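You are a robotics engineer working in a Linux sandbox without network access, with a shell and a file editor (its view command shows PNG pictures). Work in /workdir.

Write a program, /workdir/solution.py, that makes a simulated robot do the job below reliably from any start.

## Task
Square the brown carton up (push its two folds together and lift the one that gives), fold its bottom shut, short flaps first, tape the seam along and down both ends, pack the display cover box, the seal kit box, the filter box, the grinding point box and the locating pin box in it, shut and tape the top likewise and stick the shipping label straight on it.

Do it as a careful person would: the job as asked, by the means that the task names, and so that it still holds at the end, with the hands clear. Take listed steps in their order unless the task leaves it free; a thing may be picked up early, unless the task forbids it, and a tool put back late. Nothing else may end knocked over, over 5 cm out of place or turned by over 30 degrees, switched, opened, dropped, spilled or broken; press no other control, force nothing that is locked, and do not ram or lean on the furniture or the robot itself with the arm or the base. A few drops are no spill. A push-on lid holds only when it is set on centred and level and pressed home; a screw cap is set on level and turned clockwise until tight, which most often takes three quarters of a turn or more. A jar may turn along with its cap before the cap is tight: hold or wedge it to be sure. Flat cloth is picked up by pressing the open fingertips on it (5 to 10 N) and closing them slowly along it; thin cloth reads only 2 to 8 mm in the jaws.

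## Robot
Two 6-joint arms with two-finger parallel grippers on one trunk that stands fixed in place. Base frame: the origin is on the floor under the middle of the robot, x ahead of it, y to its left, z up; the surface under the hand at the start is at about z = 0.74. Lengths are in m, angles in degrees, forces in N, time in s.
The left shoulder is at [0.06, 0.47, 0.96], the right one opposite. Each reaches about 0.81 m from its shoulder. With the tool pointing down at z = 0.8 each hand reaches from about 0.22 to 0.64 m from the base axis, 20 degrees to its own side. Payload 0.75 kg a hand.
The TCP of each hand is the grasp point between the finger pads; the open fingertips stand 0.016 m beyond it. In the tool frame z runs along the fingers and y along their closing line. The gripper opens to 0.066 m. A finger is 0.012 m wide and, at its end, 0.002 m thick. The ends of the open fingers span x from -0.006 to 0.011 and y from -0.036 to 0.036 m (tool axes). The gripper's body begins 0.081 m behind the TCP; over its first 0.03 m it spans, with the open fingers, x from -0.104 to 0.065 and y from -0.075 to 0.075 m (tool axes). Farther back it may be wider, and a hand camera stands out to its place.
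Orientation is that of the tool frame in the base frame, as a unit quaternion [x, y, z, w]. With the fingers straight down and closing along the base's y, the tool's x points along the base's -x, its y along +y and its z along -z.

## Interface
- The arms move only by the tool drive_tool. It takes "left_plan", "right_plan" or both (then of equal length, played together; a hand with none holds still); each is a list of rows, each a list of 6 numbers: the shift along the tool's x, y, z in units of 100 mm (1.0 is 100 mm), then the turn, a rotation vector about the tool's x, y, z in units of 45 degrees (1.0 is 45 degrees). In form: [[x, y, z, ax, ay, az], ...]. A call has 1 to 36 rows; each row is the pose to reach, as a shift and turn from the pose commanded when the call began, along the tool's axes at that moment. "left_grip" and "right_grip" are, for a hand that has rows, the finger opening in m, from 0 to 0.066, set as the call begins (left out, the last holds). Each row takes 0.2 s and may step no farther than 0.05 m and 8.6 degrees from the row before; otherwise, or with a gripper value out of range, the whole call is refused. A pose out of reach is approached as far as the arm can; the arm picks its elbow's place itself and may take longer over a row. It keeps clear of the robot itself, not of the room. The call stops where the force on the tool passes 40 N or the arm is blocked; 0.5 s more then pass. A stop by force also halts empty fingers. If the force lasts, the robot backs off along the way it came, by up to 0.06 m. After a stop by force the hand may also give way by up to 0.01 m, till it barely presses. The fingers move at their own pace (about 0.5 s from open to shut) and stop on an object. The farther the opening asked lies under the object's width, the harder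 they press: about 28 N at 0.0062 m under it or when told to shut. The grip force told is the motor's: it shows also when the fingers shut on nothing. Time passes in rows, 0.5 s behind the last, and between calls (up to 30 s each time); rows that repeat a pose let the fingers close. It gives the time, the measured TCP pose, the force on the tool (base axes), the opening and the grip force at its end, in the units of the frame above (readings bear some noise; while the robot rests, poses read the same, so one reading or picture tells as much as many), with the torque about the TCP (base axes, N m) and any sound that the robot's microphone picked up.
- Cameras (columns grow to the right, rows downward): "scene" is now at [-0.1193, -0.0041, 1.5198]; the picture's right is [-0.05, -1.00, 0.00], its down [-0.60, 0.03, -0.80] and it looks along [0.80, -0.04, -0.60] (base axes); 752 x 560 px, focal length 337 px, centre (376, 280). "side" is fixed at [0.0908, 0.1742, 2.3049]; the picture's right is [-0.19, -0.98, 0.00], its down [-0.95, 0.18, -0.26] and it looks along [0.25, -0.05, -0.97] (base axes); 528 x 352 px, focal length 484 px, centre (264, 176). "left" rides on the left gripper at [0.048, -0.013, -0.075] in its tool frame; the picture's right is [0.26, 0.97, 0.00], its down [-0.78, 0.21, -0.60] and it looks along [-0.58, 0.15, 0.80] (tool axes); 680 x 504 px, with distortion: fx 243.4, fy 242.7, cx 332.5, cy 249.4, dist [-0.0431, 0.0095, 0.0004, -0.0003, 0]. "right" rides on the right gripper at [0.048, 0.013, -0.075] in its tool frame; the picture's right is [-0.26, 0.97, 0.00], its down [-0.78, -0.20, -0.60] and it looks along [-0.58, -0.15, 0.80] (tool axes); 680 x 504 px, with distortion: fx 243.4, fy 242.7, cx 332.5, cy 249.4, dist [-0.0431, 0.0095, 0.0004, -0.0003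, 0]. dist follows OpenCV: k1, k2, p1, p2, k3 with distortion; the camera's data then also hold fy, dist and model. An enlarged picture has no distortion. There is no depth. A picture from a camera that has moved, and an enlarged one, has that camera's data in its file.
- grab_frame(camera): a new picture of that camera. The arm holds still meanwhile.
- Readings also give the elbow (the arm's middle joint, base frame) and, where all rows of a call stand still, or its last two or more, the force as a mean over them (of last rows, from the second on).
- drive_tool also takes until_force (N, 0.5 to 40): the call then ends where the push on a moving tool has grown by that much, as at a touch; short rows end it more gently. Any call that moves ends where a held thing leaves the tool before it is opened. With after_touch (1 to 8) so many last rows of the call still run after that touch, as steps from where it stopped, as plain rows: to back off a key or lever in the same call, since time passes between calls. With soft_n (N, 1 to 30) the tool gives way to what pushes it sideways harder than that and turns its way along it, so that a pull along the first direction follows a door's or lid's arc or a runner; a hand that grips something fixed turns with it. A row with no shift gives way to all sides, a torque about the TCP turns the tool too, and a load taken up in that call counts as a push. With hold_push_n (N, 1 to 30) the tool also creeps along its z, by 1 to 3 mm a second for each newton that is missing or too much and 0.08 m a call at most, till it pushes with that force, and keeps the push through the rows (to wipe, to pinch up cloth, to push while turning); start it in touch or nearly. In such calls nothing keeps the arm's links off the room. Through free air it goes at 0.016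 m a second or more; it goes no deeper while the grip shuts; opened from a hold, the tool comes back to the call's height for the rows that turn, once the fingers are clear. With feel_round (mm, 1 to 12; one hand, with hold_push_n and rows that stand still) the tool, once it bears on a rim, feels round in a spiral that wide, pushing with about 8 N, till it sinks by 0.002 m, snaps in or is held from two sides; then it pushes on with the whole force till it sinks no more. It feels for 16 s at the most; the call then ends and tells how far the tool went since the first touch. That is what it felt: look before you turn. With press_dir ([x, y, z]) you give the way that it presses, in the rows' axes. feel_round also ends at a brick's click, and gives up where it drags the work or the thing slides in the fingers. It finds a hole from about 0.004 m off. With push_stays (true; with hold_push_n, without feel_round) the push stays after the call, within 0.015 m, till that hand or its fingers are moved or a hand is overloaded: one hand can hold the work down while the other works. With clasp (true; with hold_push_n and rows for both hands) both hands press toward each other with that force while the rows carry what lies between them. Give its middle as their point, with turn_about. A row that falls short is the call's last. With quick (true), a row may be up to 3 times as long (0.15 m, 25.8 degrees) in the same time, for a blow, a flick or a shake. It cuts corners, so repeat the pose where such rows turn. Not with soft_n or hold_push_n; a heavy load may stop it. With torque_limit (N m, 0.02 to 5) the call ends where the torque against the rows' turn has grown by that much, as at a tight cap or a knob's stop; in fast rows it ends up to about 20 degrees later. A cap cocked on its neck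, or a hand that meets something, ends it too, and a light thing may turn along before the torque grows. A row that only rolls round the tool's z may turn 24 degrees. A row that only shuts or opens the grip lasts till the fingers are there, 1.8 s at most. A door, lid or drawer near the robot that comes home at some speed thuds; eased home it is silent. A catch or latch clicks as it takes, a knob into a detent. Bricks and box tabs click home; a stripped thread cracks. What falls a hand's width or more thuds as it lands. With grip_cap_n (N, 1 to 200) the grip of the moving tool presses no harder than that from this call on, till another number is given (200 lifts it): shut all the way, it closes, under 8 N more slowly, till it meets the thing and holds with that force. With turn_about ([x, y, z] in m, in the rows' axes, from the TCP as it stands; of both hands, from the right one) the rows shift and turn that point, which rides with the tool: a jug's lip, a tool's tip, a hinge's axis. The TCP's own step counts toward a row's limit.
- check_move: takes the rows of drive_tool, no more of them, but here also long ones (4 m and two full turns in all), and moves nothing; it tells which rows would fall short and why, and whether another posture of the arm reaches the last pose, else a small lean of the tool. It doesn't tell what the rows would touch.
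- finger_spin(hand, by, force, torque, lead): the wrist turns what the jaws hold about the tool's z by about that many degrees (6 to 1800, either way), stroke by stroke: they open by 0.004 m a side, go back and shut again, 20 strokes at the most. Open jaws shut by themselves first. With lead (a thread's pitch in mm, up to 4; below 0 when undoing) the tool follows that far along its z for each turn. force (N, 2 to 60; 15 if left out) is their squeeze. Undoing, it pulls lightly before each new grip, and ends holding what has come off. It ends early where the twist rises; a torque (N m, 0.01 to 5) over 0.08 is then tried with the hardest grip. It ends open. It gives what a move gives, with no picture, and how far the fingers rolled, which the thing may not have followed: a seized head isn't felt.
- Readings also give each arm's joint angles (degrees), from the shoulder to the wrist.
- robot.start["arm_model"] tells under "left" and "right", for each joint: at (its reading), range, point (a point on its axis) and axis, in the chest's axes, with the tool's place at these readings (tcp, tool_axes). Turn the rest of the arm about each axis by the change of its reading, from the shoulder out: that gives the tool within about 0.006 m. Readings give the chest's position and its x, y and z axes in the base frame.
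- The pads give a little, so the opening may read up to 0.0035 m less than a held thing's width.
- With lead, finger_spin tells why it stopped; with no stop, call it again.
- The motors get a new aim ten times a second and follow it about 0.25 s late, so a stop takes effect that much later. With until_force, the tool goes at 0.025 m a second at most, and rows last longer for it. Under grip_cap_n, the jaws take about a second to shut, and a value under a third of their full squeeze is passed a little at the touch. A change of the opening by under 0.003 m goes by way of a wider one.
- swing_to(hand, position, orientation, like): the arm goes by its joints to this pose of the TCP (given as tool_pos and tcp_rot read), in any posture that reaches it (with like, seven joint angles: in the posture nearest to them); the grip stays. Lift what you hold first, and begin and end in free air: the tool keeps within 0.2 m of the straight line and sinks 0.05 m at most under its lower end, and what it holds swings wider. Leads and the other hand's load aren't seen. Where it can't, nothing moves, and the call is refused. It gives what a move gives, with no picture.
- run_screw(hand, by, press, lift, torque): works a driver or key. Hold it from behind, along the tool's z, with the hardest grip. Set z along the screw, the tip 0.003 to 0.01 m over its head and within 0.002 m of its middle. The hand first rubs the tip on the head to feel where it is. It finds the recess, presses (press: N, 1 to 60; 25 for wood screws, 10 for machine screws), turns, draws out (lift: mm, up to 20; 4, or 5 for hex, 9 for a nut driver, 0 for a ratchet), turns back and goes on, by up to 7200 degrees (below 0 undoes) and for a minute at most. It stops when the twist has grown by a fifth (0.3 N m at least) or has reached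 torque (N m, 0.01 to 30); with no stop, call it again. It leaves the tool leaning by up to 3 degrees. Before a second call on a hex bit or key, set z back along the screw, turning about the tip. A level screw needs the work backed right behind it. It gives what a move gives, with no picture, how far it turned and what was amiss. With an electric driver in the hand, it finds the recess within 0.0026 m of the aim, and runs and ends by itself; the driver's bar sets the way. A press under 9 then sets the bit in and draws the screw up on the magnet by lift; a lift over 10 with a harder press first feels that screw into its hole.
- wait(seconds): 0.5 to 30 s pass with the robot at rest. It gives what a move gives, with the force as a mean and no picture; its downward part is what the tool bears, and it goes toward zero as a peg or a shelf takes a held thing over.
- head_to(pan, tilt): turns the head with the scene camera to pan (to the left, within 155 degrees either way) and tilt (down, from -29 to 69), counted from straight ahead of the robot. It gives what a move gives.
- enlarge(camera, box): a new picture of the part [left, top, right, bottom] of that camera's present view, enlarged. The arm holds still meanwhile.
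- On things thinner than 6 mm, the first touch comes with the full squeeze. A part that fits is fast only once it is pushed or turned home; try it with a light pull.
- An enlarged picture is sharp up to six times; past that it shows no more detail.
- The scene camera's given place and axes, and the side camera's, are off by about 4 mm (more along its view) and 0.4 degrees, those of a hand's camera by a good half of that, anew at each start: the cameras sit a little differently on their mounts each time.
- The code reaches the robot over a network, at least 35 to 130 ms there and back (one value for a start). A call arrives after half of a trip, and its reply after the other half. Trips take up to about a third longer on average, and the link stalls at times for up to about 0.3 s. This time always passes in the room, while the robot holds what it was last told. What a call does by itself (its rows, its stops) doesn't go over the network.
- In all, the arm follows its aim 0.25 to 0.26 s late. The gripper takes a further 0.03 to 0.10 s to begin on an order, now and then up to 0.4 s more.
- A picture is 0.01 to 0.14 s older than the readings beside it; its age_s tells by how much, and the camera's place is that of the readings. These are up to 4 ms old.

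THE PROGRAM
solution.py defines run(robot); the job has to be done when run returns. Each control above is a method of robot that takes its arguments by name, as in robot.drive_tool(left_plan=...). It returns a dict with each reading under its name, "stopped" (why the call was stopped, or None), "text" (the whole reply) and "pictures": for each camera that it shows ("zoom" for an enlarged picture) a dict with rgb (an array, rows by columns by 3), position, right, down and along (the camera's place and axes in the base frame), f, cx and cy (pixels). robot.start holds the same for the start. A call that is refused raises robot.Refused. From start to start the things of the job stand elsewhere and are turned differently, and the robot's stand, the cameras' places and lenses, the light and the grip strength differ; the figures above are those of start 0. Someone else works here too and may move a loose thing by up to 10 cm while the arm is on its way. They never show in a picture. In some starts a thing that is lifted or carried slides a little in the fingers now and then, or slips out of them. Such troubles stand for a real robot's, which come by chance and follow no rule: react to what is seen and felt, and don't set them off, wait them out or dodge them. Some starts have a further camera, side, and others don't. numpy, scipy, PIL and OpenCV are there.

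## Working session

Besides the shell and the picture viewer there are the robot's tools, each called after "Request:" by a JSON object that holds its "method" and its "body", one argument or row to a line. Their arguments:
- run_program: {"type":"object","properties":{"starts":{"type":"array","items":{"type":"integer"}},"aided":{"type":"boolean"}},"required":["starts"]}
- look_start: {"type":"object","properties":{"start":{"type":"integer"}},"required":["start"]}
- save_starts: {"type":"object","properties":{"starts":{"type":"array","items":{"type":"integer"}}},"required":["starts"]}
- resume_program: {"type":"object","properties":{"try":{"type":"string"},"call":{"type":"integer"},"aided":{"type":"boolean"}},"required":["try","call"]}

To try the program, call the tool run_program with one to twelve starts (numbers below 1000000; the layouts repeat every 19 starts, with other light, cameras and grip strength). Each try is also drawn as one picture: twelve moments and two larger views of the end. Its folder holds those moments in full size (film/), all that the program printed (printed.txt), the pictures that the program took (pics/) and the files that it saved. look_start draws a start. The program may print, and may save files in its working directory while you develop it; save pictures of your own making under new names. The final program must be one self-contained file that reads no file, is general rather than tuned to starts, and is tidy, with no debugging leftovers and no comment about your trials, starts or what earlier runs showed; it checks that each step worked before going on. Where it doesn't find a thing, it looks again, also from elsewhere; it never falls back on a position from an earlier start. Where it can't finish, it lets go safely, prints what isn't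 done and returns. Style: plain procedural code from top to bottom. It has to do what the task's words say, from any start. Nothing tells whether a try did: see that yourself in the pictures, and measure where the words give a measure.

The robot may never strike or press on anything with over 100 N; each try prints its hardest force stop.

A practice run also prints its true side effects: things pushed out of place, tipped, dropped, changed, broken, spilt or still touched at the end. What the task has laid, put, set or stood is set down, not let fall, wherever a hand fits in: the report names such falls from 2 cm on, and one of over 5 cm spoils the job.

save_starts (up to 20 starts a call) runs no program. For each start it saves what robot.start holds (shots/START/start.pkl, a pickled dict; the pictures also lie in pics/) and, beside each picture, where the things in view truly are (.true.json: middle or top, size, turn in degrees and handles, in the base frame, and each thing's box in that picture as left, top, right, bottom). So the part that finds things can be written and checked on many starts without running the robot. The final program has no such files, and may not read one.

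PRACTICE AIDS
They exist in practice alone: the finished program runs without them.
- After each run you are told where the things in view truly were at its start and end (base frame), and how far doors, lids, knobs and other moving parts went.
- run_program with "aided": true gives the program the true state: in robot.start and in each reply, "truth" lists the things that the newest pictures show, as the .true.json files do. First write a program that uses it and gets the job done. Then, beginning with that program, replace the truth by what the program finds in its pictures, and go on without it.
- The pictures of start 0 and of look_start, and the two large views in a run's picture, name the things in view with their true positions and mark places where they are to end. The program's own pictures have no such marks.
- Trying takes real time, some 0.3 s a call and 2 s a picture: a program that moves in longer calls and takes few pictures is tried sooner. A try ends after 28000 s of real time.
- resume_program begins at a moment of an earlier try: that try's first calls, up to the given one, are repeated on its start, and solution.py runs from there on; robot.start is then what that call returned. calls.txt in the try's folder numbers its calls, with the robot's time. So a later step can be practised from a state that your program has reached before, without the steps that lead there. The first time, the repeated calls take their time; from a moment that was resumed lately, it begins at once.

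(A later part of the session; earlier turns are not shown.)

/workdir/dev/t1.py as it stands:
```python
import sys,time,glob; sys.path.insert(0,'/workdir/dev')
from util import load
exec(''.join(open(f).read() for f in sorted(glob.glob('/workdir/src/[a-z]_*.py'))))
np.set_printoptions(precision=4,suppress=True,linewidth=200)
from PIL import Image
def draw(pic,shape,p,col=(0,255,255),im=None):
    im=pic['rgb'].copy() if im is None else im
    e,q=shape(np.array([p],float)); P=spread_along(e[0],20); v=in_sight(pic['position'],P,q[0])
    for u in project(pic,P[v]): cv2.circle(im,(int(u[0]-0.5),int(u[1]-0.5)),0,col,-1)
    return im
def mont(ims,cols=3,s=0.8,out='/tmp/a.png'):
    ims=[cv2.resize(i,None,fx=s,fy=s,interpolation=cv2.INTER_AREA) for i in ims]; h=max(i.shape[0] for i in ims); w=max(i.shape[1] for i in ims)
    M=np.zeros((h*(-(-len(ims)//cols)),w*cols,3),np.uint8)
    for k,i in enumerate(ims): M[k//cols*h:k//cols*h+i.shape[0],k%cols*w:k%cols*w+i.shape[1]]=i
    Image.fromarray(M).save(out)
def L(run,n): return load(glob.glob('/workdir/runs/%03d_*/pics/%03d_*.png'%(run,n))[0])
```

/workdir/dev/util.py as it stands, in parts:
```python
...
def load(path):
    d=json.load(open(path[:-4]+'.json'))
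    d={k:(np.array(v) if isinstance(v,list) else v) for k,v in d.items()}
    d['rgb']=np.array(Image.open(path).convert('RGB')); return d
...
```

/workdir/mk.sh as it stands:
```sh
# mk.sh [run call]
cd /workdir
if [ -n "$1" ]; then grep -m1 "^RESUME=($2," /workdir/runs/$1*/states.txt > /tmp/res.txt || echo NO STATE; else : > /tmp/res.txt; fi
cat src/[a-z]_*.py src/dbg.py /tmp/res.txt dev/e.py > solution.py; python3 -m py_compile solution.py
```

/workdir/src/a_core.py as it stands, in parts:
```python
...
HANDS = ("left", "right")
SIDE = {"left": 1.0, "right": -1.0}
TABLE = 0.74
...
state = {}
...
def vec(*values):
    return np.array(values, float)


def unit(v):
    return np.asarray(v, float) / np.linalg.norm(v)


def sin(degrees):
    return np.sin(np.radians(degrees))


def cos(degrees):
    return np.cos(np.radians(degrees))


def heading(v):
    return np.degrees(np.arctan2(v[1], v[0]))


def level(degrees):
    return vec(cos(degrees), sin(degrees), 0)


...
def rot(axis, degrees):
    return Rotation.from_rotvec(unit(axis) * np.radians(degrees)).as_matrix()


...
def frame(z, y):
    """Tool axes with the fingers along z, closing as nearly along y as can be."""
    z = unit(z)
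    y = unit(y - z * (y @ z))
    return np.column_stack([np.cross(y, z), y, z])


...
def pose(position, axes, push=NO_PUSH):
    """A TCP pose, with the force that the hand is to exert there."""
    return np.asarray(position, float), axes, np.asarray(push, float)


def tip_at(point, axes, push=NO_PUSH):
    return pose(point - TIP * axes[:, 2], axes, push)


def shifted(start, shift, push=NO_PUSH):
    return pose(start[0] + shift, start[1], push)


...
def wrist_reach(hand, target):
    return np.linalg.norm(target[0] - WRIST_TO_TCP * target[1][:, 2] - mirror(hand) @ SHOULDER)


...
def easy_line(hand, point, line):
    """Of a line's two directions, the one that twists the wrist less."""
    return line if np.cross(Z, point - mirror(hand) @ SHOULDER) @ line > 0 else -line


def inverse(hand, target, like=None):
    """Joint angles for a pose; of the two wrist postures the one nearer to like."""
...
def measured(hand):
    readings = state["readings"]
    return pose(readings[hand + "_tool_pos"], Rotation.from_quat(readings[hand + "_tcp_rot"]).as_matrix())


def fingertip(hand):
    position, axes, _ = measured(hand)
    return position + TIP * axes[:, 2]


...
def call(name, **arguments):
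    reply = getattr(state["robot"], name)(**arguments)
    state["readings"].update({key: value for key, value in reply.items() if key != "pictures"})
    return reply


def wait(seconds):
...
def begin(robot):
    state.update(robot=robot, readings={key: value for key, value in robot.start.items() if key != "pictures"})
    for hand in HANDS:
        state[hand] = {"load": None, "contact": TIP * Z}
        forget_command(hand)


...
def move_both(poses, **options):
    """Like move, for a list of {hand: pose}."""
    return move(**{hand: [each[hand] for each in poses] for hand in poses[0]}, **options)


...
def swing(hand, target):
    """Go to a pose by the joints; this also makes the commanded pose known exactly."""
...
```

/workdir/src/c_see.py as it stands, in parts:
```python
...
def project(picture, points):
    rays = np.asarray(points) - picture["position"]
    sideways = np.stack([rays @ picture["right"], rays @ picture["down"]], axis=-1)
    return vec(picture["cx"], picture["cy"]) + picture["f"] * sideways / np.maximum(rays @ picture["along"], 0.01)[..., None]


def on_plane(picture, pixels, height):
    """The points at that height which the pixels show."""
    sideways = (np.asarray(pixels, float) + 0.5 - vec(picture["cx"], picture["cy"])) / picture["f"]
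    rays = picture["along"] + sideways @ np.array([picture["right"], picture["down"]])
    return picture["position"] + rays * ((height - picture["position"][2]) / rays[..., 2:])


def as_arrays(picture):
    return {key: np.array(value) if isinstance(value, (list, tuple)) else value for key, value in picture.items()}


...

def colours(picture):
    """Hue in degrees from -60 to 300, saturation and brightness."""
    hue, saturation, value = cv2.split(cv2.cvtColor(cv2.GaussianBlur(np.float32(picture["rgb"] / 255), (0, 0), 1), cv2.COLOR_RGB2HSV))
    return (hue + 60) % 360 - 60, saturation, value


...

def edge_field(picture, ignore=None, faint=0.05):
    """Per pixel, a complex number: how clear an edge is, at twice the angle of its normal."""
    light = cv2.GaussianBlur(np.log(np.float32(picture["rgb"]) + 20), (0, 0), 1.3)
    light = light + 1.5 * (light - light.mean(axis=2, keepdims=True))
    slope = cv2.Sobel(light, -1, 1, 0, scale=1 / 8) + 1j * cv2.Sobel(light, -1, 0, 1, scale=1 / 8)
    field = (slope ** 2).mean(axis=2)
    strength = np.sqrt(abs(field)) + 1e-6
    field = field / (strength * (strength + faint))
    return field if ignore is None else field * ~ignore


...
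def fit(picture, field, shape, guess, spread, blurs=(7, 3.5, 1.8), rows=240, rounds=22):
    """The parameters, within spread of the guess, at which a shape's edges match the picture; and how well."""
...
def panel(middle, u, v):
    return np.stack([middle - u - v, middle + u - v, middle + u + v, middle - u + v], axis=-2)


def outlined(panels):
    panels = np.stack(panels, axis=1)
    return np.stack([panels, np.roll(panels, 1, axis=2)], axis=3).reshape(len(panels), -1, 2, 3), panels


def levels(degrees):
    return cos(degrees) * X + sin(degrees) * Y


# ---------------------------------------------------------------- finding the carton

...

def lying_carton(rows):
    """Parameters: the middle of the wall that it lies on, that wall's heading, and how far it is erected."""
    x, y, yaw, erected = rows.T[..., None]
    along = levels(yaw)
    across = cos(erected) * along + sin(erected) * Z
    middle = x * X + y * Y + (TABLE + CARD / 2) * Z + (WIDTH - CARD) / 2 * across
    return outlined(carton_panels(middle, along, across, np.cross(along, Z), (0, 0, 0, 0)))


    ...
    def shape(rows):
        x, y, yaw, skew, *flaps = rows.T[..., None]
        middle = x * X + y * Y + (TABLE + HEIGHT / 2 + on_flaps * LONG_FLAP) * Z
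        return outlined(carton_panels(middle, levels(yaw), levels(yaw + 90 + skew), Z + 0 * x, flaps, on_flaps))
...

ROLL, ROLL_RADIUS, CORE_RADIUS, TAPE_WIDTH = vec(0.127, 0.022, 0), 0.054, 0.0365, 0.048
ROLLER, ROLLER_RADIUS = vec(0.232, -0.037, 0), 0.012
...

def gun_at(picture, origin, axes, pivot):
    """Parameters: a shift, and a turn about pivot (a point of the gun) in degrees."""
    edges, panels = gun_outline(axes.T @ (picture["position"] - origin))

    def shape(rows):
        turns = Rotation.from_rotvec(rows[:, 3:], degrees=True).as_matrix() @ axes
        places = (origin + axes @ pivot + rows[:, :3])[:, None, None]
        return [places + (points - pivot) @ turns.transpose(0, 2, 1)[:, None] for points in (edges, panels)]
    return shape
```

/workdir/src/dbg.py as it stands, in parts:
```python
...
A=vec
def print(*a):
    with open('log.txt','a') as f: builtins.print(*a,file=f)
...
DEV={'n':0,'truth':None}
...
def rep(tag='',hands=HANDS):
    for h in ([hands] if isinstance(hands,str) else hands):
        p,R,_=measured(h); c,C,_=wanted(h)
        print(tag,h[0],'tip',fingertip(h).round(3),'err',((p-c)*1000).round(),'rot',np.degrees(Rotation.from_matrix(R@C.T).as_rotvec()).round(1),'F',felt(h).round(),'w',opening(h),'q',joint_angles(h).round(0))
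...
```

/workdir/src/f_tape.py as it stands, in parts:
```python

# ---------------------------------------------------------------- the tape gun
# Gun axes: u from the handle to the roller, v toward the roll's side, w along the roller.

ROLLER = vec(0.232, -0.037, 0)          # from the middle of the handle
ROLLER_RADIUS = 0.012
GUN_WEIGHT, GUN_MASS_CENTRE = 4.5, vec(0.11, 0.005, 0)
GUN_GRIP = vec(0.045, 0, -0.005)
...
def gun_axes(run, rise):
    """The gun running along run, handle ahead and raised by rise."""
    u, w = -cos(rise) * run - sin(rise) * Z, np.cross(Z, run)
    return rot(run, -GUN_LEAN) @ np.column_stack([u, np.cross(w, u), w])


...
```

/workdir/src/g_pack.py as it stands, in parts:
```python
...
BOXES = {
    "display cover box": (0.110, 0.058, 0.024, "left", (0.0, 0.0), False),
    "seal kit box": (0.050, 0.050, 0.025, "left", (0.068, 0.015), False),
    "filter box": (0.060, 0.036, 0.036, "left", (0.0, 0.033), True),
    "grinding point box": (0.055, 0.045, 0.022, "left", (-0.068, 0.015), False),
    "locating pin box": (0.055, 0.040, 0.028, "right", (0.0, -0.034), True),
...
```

View /tmp/a.png

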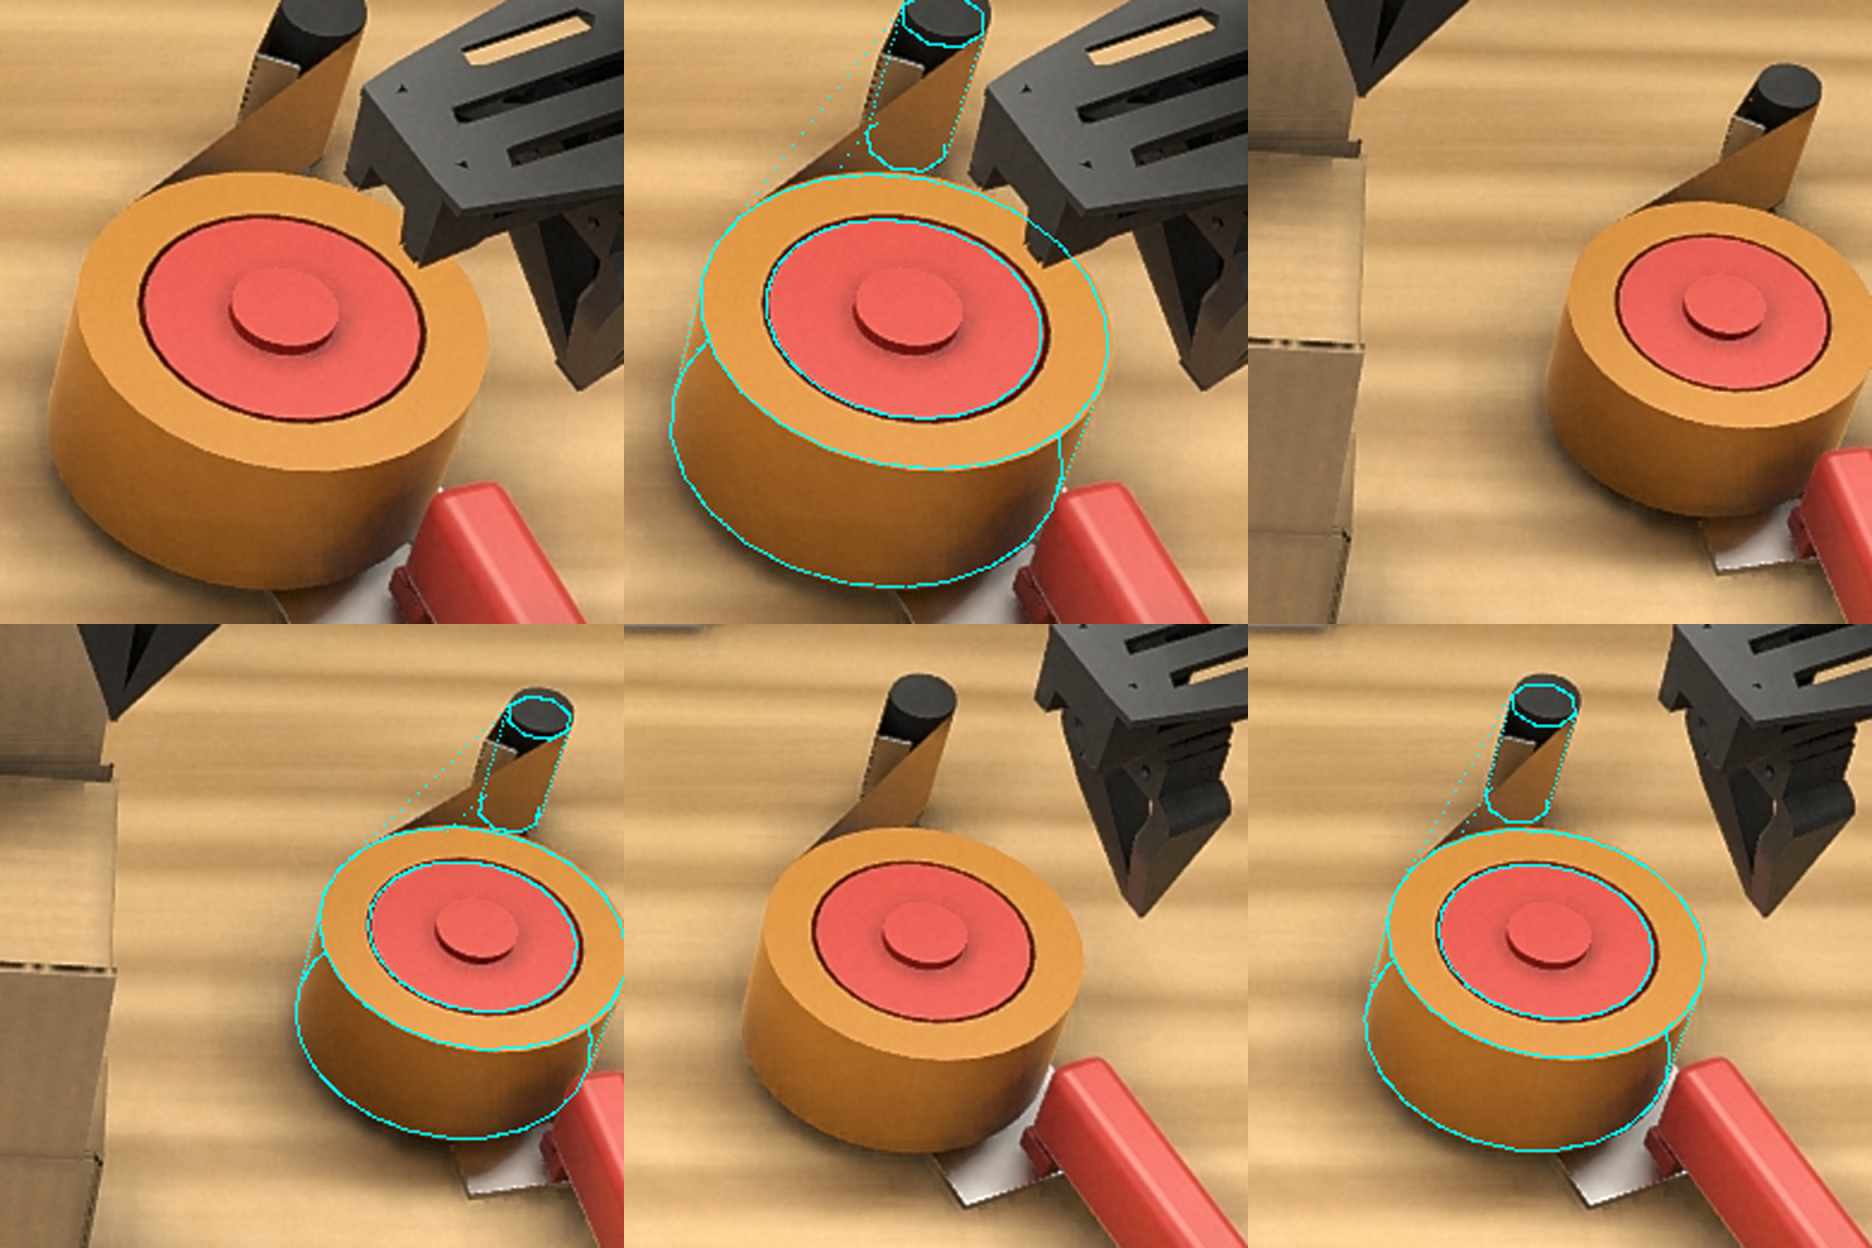

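```bash
cd /workdir; python3 - <<'E'
s=open('src/c_see.py').read()
a=s.index('ROLL, ROLL_RADIUS'); b=s.index('def gun_at')
s=s[:a]+'''ROLL, ROLL_RADIUS, CORE_RADIUS, TAPE_WIDTH = vec(0.127, 0.022, 0), 0.054, 0.0375, 0.048
ROLLER, ROLLER_RADIUS = vec(0.232, -0.037, 0), 0.012


def gun_outline(eye):
    """Edges and hiding panels of the gun in its own frame, as seen from eye."""
    edges, panels, face = [], [], TAPE_WIDTH / 2 * Z

    def arc(centre, radius, middle, sweep, count):
        points = centre + radius * levels(middle + np.linspace(-sweep, sweep, count + 1)[:, None])
        edges.extend(zip(points[:-1], points[1:]))
        return points

    for centre, radius, end, count in ((ROLL, ROLL_RADIUS, face, 12), (ROLLER, ROLLER_RADIUS, 1.1 * face, 5)):
        facing = heading(eye - centre)
        rim = arc(centre - face, radius, facing, 87, count)
        arc(centre + end, radius, facing, *((180, 2 * count) if eye[2] > end[2] else (87, count)))
        edges += [(point, point + 2 * face) for point in rim[[0, -1]]]
        panels.append(panel(centre, 0.95 * radius * level(facing + 90), face))
        panels += [panel(centre + face, 0.93 * radius * level(turn), 0.25 * radius * level(turn + 90)) for turn in range(0, 180, 30)]
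    arc(ROLL + face, CORE_RADIUS, 0, 180, 24)
    leaves, meets = ROLL + ROLL_RADIUS * level(27), ROLLER - ROLLER_RADIUS * level(27)
    edges += [(leaves + side * face, meets + side * face) for side in (-1, 1)]
    panels.append(panel((leaves + meets) / 2, (meets - leaves) / 2, 0.95 * face))
    return np.array(edges), np.array(panels)


'''+s[b:]
open('src/c_see.py','w').write(s)
s=open('src/f_tape.py').read()
s=s.replace('''# ---------------------------------------------------------------- the tape gun
# Gun axes: u from the handle to the roller, v toward the roll's side, w along the roller.

ROLLER = vec(0.232, -0.037, 0)          # from the middle of the handle
ROLLER_RADIUS = 0.012
''','''# ---------------------------------------------------------------- taping

''')
open('src/f_tape.py','w').write(s)
E
cat > /tmp/t.py <<'E'
exec(open('/workdir/dev/t1.py').read())
ims=[]
def crop(im,c,r=130,s=3):
    x,y=int(np.clip(c[0],r,752-r)),int(np.clip(c[1],r,560-r)); return cv2.resize(im[y-r:y+r,x-r:x+r],None,fx=s,fy=s,interpolation=cv2.INTER_CUBIC)
for run,n,ro,yaw,al in [(50,346,(.566,-.081,.786),-31,85),(50,349,(.582,-.087,.868),-31,65),(50,353,(.572,-.098,.788),-31,100),(49,343,(.502,-.049,.783),-31,88),(49,353,(.458,-.026,.86),-31,90),(40,132,(.519,-.061,.855),-15,85),(40,144,(.466,-.04,.934),-15,90),(40,130,(.545,-.08,.859),-15,90)]:
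    pic=L(run,n); G=gun_axes(-level(yaw),al); o=vec(*ro)+vec(.011,-.012,0)-G@ROLLER
    sh=gun_at(pic,o,G,ROLL); t=time.time(); fld=edge_field(pic)
    p,m=fit(pic,fld,sh,np.zeros(6),(.025,.025,.02,10,12,22))
    G2=Rotation.from_rotvec(p[3:],degrees=True).as_matrix()@G; o2=o+G@ROLL+p[:3]-G2@ROLL
    sh=gun_at(pic,o2,G2,ROLL); p,m2=fit(pic,fld,sh,np.zeros(6),(.008,.008,.008,3,3,5),blurs=(2.5,1.3))
    G3=Rotation.from_rotvec(p[3:],degrees=True).as_matrix()@G2; o3=o2+G2@ROLL+p[:3]-G3@ROLL
    print(run,n,'%.2f %.2f'%(m,m2),'handle',o3.round(3),'roller',(o3+G3@ROLLER).round(3),'yaw %.1f'%(heading(G3[:,2])+90),'tilt %.1f'%np.degrees(np.arccos(G3[2,2])),'u',G3[:,0].round(2),'%.1f'%(time.time()-t))
    c=project(pic,o3+G3@vec(.15,0,0)); ims+= [crop(draw(pic,sh,p),c,140)]
mont(ims,4,0.55)
E
python3 /tmp/t.py
```

```text
50 346 0.41 0.45 handle [ 0.565 -0.105  1.024] roller [ 0.569 -0.103  0.789] yaw -20.7 tilt 90.7 u [ 0.16 -0.05 -0.99] 1.2
50 349 0.40 0.42 handle [ 0.522 -0.101  1.085] roller [ 0.598 -0.109  0.863] yaw -16.5 tilt 93.6 u [ 0.46 -0.08 -0.88] 1.2
50 353 0.50 0.51 handle [ 0.639 -0.156  1.014] roller [ 0.576 -0.114  0.792] yaw -24.9 tilt 92.9 u [-0.13  0.11 -0.98] 1.2
49 343 0.34 0.37 handle [ 0.529 -0.075  1.025] roller [ 0.498 -0.073  0.792] yaw -16.6 tilt 88.4 u [ 0.02 -0.03 -1.  ] 1.2
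49 353 0.47 0.51 handle [ 0.508 -0.054  1.097] roller [ 0.46  -0.05   0.867] yaw -17.0 tilt 87.4 u [-0.05 -0.03 -1.  ] 1.2
40 132 0.40 0.40 handle [ 0.532 -0.085  1.088] roller [ 0.538 -0.078  0.853] yaw -9.6 tilt 91.9 u [ 0.18  0.   -0.98] 1.1
40 144 0.48 0.53 handle [ 0.508 -0.067  1.169] roller [ 0.473 -0.05   0.937] yaw -9.7 tilt 92.8 u [ 0.01  0.05 -1.  ] 1.2
40 130 0.49 0.51 handle [ 0.579 -0.106  1.101] roller [ 0.545 -0.095  0.869] yaw -9.9 tilt 91.2 u [ 0.01  0.02 -1.  ] 1.1
```

View /tmp/a.png

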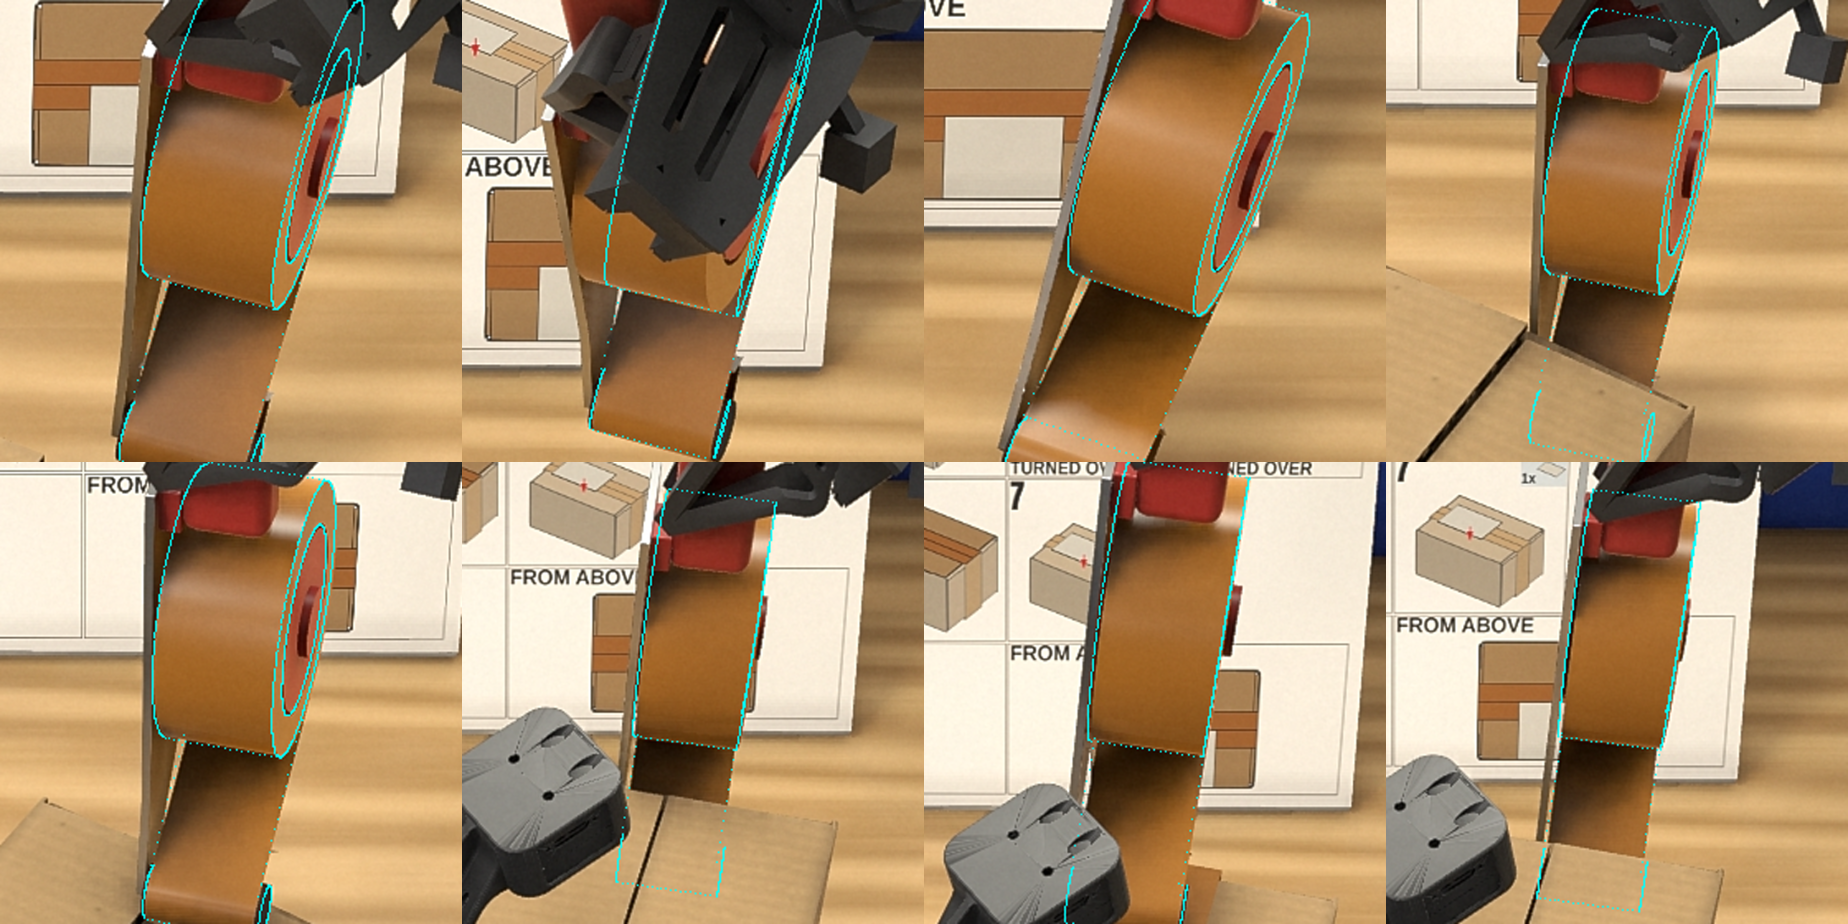

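```bash
cd /workdir; cat >> dev/t1.py <<'E'
import json
def truth(path):
    return {x['name']:x for x in json.load(open(path))['things']}
def shot(i):
    T={}
    for c in ('side','left','right','scene'):
        for f in glob.glob(f'/workdir/shots/{i}/pics/000_{c}.true.json'): T.update(truth(f))
    return load(f'/workdir/shots/{i}/pics/000_scene.png'),T
E
cat > /tmp/t.py <<'E'
exec(open('/workdir/dev/t1.py').read())
ims=[]
for i in range(19):
    pic,T=shot(i); h,s,v=colours(pic); out=[]
    for n in list(BOXES)+['shipping label']:
        if n not in T: out.append(' '*14); continue
        u=project(pic,vec(*T[n]['centre'])).astype(int); sl=np.s_[max(0,u[1]-7):u[1]+8,max(0,u[0]-7):u[0]+8]
        if not s[sl].size: out.append(' '*14); continue
        k=(s[sl]*v[sl]>=np.percentile(s[sl]*v[sl],80)) if n not in('display cover box','shipping label') else v[sl]>=np.percentile(v[sl],70)
        out.append('%3.0f %.2f %.2f|'%(np.median(h[sl][k]),np.median(s[sl][k]),np.median(v[sl][k])))
    u=project(pic,vec(0.5,-0.18,.74)).astype(int); sl=np.s_[u[1]-15:u[1]+15,u[0]-6:u[0]+6]
    print(i,*out,'wood %3.0f %.2f %.2f'%(np.median(h[sl]),np.median(s[sl]),np.median(v[sl])))
    if i in (1,3,7,9,13,16): ims.append(pic['rgb'])
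mont(ims,3,0.8)
E
python3 /tmp/t.py
```

```text
0 177 0.02 0.91| 136 0.46 0.68|  47 0.84 0.71|   3 0.67 0.77| 220 0.58 0.74| 194 0.02 0.92| wood  34 0.42 0.72
1  55 0.06 0.95| 129 0.46 0.63|  46 0.78 0.74|   4 0.71 0.81| 219 0.49 0.46|  55 0.06 0.97| wood  35 0.48 0.76
2  40 0.01 0.94| 132 0.50 0.65|  53 0.73 0.85|   3 0.71 0.92| 220 0.59 0.87|  52 0.00 1.00| wood  34 0.44 0.91
3  55 0.00 0.98| 137 0.43 0.75|  48 0.79 0.83|   3 0.61 0.83| 220 0.60 0.86|  59 0.00 0.98| wood  34 0.41 0.71
4 201 0.01 0.84| 140 0.57 0.60|  49 0.79 0.84|   1 0.71 0.72| 221 0.70 0.74| 192 0.01 0.94| wood  34 0.40 0.67
5  40 0.07 0.90| 131 0.51 0.60|  45 0.81 0.81|   4 0.74 0.79| 220 0.67 0.78|  41 0.09 0.99| wood  32 0.49 0.67
6 183 0.02 0.96| 137 0.54 0.70|  49 0.77 0.82|   2 0.64 0.82| 219 0.66 0.90| 180 0.02 1.00| wood  35 0.43 0.76
7  29 0.01 0.88| 133 0.46 0.67|  48 0.77 0.82|   3 0.65 0.85| 221 0.66 0.85|  40 0.00 0.99| wood  32 0.47 0.77
8  56 0.07 0.82| 132 0.55 0.56|  46 0.78 0.74|   4 0.74 0.71| 220 0.67 0.69|  58 0.06 0.93| wood  35 0.50 0.66
9  80 0.02 0.94| 134 0.50 0.66|  50 0.69 0.83|   3 0.68 0.81| 220 0.67 0.81| 119 0.01 0.97| wood  35 0.45 0.75
10  41 0.09 0.89| 130 0.55 0.54|  46 0.84 0.80|   4 0.72 0.72| 220 0.60 0.73|  39 0.10 0.94| wood  33 0.48 0.63
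11 123 0.01 0.86| 137 0.52 0.65|  49 0.73 0.86|   2 0.63 0.79| 220 0.62 0.80| 156 0.01 0.98| wood  35 0.44 0.70
12  59 0.03 0.81| 130 0.51 0.51|  46 0.83 0.61|   4 0.70 0.71| 220 0.65 0.73|  88 0.01 0.87| wood  34 0.49 0.67
13 186 0.02 0.93| 135 0.52 0.66|  45 0.80 0.79|   3 0.67 0.86| 220 0.67 0.88| 188 0.04 1.00| wood  34 0.45 0.79
14 197 0.01 0.87| 136 0.48 0.66|  50 0.67 0.87|   2 0.65 0.80| 222 0.12 0.35| 189 0.01 0.99| wood  34 0.43 0.69
15 204 0.00 0.98| 137 0.51 0.70|  49 0.77 0.86|   2 0.71 0.82| 221 0.62 0.86| 118 0.00 1.00| wood  34 0.39 0.73
16  37 0.07 0.85| 131 0.50 0.60|  44 0.82 0.80|   4 0.64 0.76| 221 0.65 0.68|  32 0.10 0.98| wood  31 0.48 0.67
17  24 0.06 0.96| 134 0.50 0.75|  41 0.90 0.68|   3 0.63 0.92| 222 0.14 0.44|  23 0.06 0.99| wood  31 0.43 0.90
18 166 0.01 0.90| 134 0.40 0.71|  49 0.70 0.85|   3 0.66 0.86|  35 0.23 0.21| 166 0.01 0.99| wood  35 0.42 0.81
```

View /tmp/a.png

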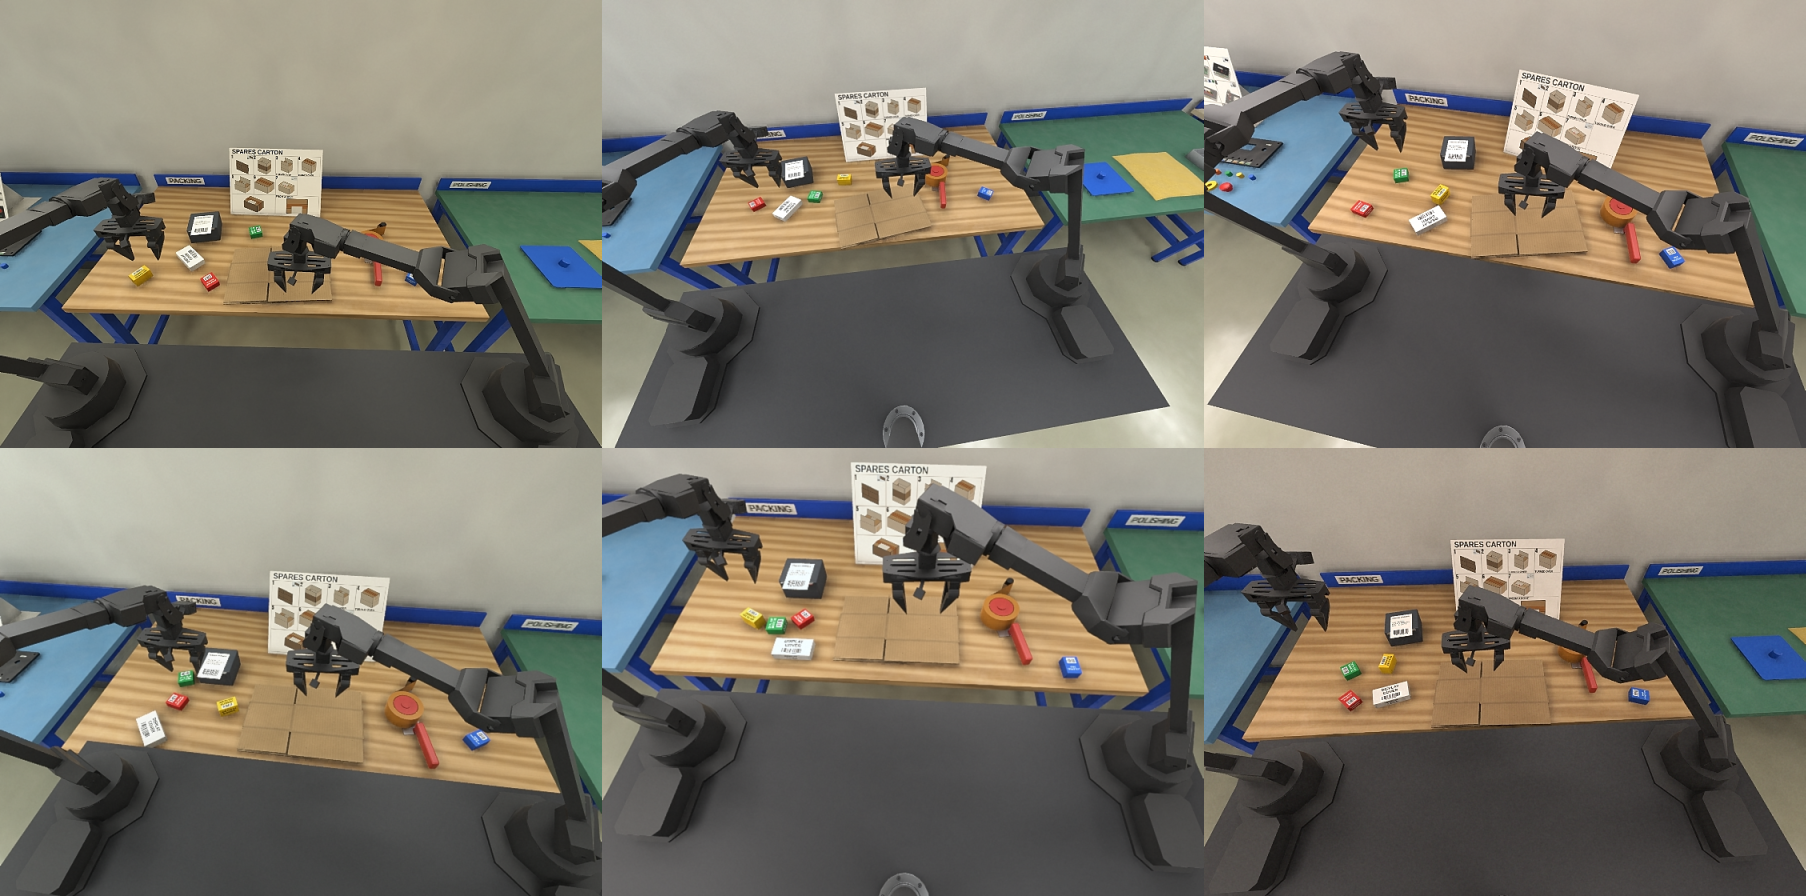

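```bash
cd /workdir; python3 - <<'E'
s=open('src/c_see.py').read()
a=s.index('def as_arrays'); b=s.index('def colours')
s=s[:a]+'''def corrected(picture, camera):
    """The picture with its camera's mounting error taken out."""
    picture = {key: np.array(value) if isinstance(value, (list, tuple)) else value for key, value in picture.items()}
    axes = np.column_stack([picture["right"], picture["down"], picture["along"]])
    return dict(picture, position=picture["position"] - axes @ state["mount error"][camera], camera=camera)


def overview():
    state["view"] = corrected(call("grab_frame", camera="scene")["pictures"]["scene"], "scene")
    return state["view"]


def enlarged(camera, box):
    return corrected(call("enlarge", camera=camera, box=np.round(box).astype(int).tolist())["pictures"]["zoom"], camera)


def look_at(point, radius):
    """An enlarged scene picture of that much room round a point."""
    view = state["view"]
    size = vec(*view["rgb"].shape[1::-1])
    half = min(view["f"] * radius / ((point - view["position"]) @ view["along"]), size[1] / 2) * size / size[1]
    middle = np.clip(project(view, point), half, size - half)
    return enlarged("scene", np.r_[middle - half, middle + half])


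def hand_view(hand):
    """The middle of a hand camera's view, free of distortion."""
    height, width = state["robot"].start["pictures"][hand]["rgb"].shape[:2]
    return enlarged(hand, vec(0.15, 0, 0.85, 0.7) * (width, height, width, height))


'''+s[b:]
a=s.index('def edge_field')
s=s[:a]+'''def painted(picture, paint):
    hue, saturation, value = colours(picture)
    if paint == "white":
        return (saturation < 0.2) & (value > 0.5)
    low, high, least = {"red": (-20, 14, 0.4), "wood": (22, 42, 0.25), "tape": (22, 40, 0.68), "yellow": (40, 65, 0.6),
                        "green": (110, 165, 0.3), "blue": (205, 240, 0.4)}[paint]
    return (hue > low) & (hue < high) & (saturation > least) & (value > 0.12)


def blobs(mask, least):
    """The pixels (column, row) of each patch of a mask, largest first; thin gaps are bridged."""
    labels, count = ndimage.label(ndimage.binary_dilation(mask))
    found = [np.argwhere((labels[window] == i + 1) & mask[window])[:, ::-1] + (window[1].start, window[0].start)
             for i, window in enumerate(ndimage.find_objects(labels))]
    return sorted((pixels for pixels in found if len(pixels) >= least), key=len, reverse=True)


'''+s[a:]
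a=s.index('# ---------------------------------------------------------------- finding the carton')
s=s[:a]+'''# ---------------------------------------------------------------- getting ready

def parking(hand):
    return pose(vec(0.36, 0.56 * SIDE[hand], 1.0), frame(-Z, Y))


def park(*hands):
    for hand in hands or HANDS:
        swing(hand, parking(hand))


def tip_error(picture, hand):
    """How far from their reading the picture shows the shut fingertips, in the camera's axes."""
    tip, (_, saturation, value) = fingertip(hand), colours(picture)
    expected = project(picture, tip)
    ahead = unit(expected - project(picture, tip - 0.01 * measured(hand)[1][:, 2]))
    scale = ((tip - picture["position"]) @ picture["along"]) / picture["f"]
    pixels = (blobs((value < 0.5 * np.percentile(value, 80)) & (saturation * value < 0.11), 1)[0] + 0.5 - expected) * scale
    pixels = pixels[np.linalg.norm(pixels, axis=1) < 0.035]
    lead = pixels @ ahead
    end = pixels[lead > lead.max() - 0.001].mean(axis=0)
    return np.r_[end + (lead.max() - end @ ahead) * ahead, 0]


def find_table(picture):
    """The corners of the wooden top, as far as the picture shows it."""
    points = on_plane(picture, blobs(ndimage.binary_opening(painted(picture, "wood"), iterations=3), 1)[0], TABLE)
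    state["table"] = cv2.boxPoints(cv2.minAreaRect(np.float32(points[points[:, 0] < 0.6, :2])))


def table_edge(y):
    """The x of the table's near edge."""
    near = state["table"][np.argsort(state["table"][:, 0])[:2]]
    return np.polyval(np.polyfit(near[:, 1], near[:, 0], 1), y)


def on_table(point):
    return table_edge(point[1]) - 0.03 < point[0] < 0.9 and state["table"][:, 1].min() < point[1] < state["table"][:, 1].max()


# ---------------------------------------------------------------- finding boxes and the label

COMPASS = levels(np.arange(0, 360, 15)[:, None])[:, :2]
CORNERS = np.array([(x, y, z) for x in (-0.5, 0.5) for y in (-0.5, 0.5) for z in (0, 1)])


def fit_block(picture, pixels, size, floor):
    """Place and heading at which a block of that size fills a patch of pixels, and the misfit in m."""
    extent = ((pixels + 0.5) @ COMPASS.T).max(axis=0) + 0.3
    start = on_plane(picture, (pixels.min(axis=0) + pixels.max(axis=0)) / 2, floor + size[2] / 2)
    scale = np.linalg.norm(start - picture["position"]) / picture["f"]

    def misfit(row):
        corners = vec(row[0], row[1], floor) + CORNERS * size @ rot(Z, 1000 * row[2]).T
        return ((project(picture, corners) @ COMPASS.T).max(axis=0) - extent) * scale

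    fits = [optimize.least_squares(misfit, (start[0], start[1], yaw / 1000), loss="soft_l1", f_scale=0.001, max_nfev=25)
            for yaw in (0, 45, 90, 135)]
    best = min(fits, key=lambda result: result.cost)
    return vec(best.x[0], best.x[1], 0), level(1000 * best.x[2]), abs(best.fun).mean()


def blocks_in(picture, paint, sizes, floor=TABLE):
    """The patches of that paint which may be a block of one of the sizes: misfit, place, heading and size."""
    found = []
    for pixels in blobs(ndimage.binary_opening(painted(picture, paint)), 30)[:25]:
        points = on_plane(picture, pixels, floor + sizes[0][2] / 2)
        span = np.linalg.norm(np.ptp(points, axis=0)) / np.linalg.norm(sizes[0])
        if 0.6 < span < 2 and on_table(points.mean(axis=0)):
            fits = [(*fit_block(picture, pixels, size, floor), size) for size in sizes]
            place, along, misfit, size = min(fits, key=lambda each: each[2] * (1 if each[3] is sizes[0] else 1.6))
            found.append((misfit, place, along, size))
    return sorted(found, key=lambda each: each[0])


'''+s[a:]
s=s.replace('''def lying_carton(rows):''','''def flat_carton(rows):
    """Parameters as for lying_carton: the upper layer's outline, slots and creases."""
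    x, y, yaw = rows.T[..., None]
    along = levels(yaw)
    middle, deep = x * X + y * Y + (TABLE + 0.008) * Z, np.cross(Z, along)
    spans = ((-0.036, 0.076), (0.152, 0.11))
    return outlined([panel(middle + ahead * along + away * deep, half * along, length * deep)
                     for ahead, half in spans for away, length in ((-0.089, 0.038), (0.089, 0.038))]
                    + [panel(middle + 0.075 * along, 0.187 * along, 0.05 * deep)])


def lying_carton(rows):''')
open('src/c_see.py','w').write(s)
s=open('src/a_core.py').read()
s=s.replace('''if key != "pictures"})
    for hand in HANDS:
        state[hand] = {"load"''','''if key != "pictures"})
    state["mount error"] = {camera: np.zeros(3) for camera in HANDS + ("scene",)}
    for hand in HANDS:
        state[hand] = {"load"''')
open('src/a_core.py','w').write(s)
E
cat > dev/e.py <<'E'
def keep(tag,pic):
    with open('data.pkl','ab') as f: pickle.dump((tag,pic,{k:v for k,v in state['readings'].items() if k not in('text','arm_model')},DEV['truth']),f)
    return pic
def run(robot):
    begin(robot); call('head_to',pan=0,tilt=48); park(); v=keep('over',overview())
    keep('flat',look_at(A(0.43,0.05,0.74),0.22)); keep('gun',look_at(A(0.53,-0.33,0.76),0.17))
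    keep('left1',look_at(A(0.40,0.43,0.76),0.16)); keep('left2',look_at(A(0.60,0.38,0.78),0.16))
    for k,(pitch,z,x,y) in enumerate(((10,0.92,0.42,0.04),(45,0.88,0.42,0.04),(75,0.84,0.38,0.1))):
        P={}
        for h in HANDS:
            tip=A(x,y*SIDE[h],z); f=A(0,-SIDE[h]*cos(pitch),-sin(pitch)); line=unit(np.cross(f,tip-v['position']))
            P[h]=tip_at(tip,frame(f,easy_line(h,tip,line)))
        if k==0:
            for h in HANDS: swing(h,shifted(P[h],0.05*SIDE[h]*Y))
        move_both([P],left_grip=0,right_grip=0)
        keep('tips%d'%k,look_at(A(x,0,z),0.13)); rep(k)
        if k==1:
            for h in HANDS: keep('hand '+h,hand_view(h))
E
./mk.sh; python3 - <<'E'
exec(open('/workdir/dev/t1.py').read())
for k,(pitch,z,x,y) in enumerate(((10,0.92,0.42,0.04),(45,0.88,0.42,0.04),(75,0.84,0.38,0.1))):
    for h in HANDS:
        tip=vec(x,y*SIDE[h],z); f=vec(0,-SIDE[h]*cos(pitch),-sin(pitch)); line=unit(np.cross(f,tip-vec(-.13,0,1.5)))
        P=tip_at(tip,frame(f,easy_line(h,tip,line))); print(inverse(h,P).round(),wrist_reach(h,P))
E
```

```text
[ 31.  34. 103. 107.  62. 178.] 0.42064974651948717
[ 31.  34. 103. 107.  62. 178.] 0.42064974651948717
[  38.   30.   92.   56.   42. -140.] 0.4602750250057273
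[  38.   30.   92.   56.   42. -140.] 0.4602750250057273
[44. 27. 93. 14. 50. 64.] 0.4570670229665375
[44. 27. 93. 14. 50. 64.] 0.4570670229665375
```

```bash
cd /workdir; sed -i 's/frame(f,easy_line(h,tip,line))/frame(f,-SIDE[h]*line*np.sign(line[0]))/; s/(75,0.84,0.38,0.1)/(75,0.84,0.38,0.1)/' dev/e.py; ./mk.sh; python3 - <<'E'
exec(open('/workdir/dev/t1.py').read())
for k,(pitch,z,x,y) in enumerate(((10,0.92,0.42,0.04),(45,0.88,0.42,0.04),(75,0.84,0.38,0.1))):
    for h in HANDS:
        tip=vec(x,y*SIDE[h],z); f=vec(0,-SIDE[h]*cos(pitch),-sin(pitch)); line=unit(np.cross(f,tip-vec(-.13,0,1.5)))
        P=tip_at(tip,frame(f,-SIDE[h]*line*np.sign(line[0]))); print(inverse(h,P).round(),wrist_reach(h,P))
E
```

```text
[ 31.  34. 103. 107.  62.  -2.] 0.42064974651948717
[ 31.  34. 103. 107.  62.  -2.] 0.42064974651948717
[38. 30. 92. 56. 42. 40.] 0.4602750250057273
[38. 30. 92. 56. 42. 40.] 0.4602750250057273
[44. 27. 93. 14. 50. 64.] 0.4570670229665375
[44. 27. 93. 14. 50. 64.] 0.4570670229665375
```

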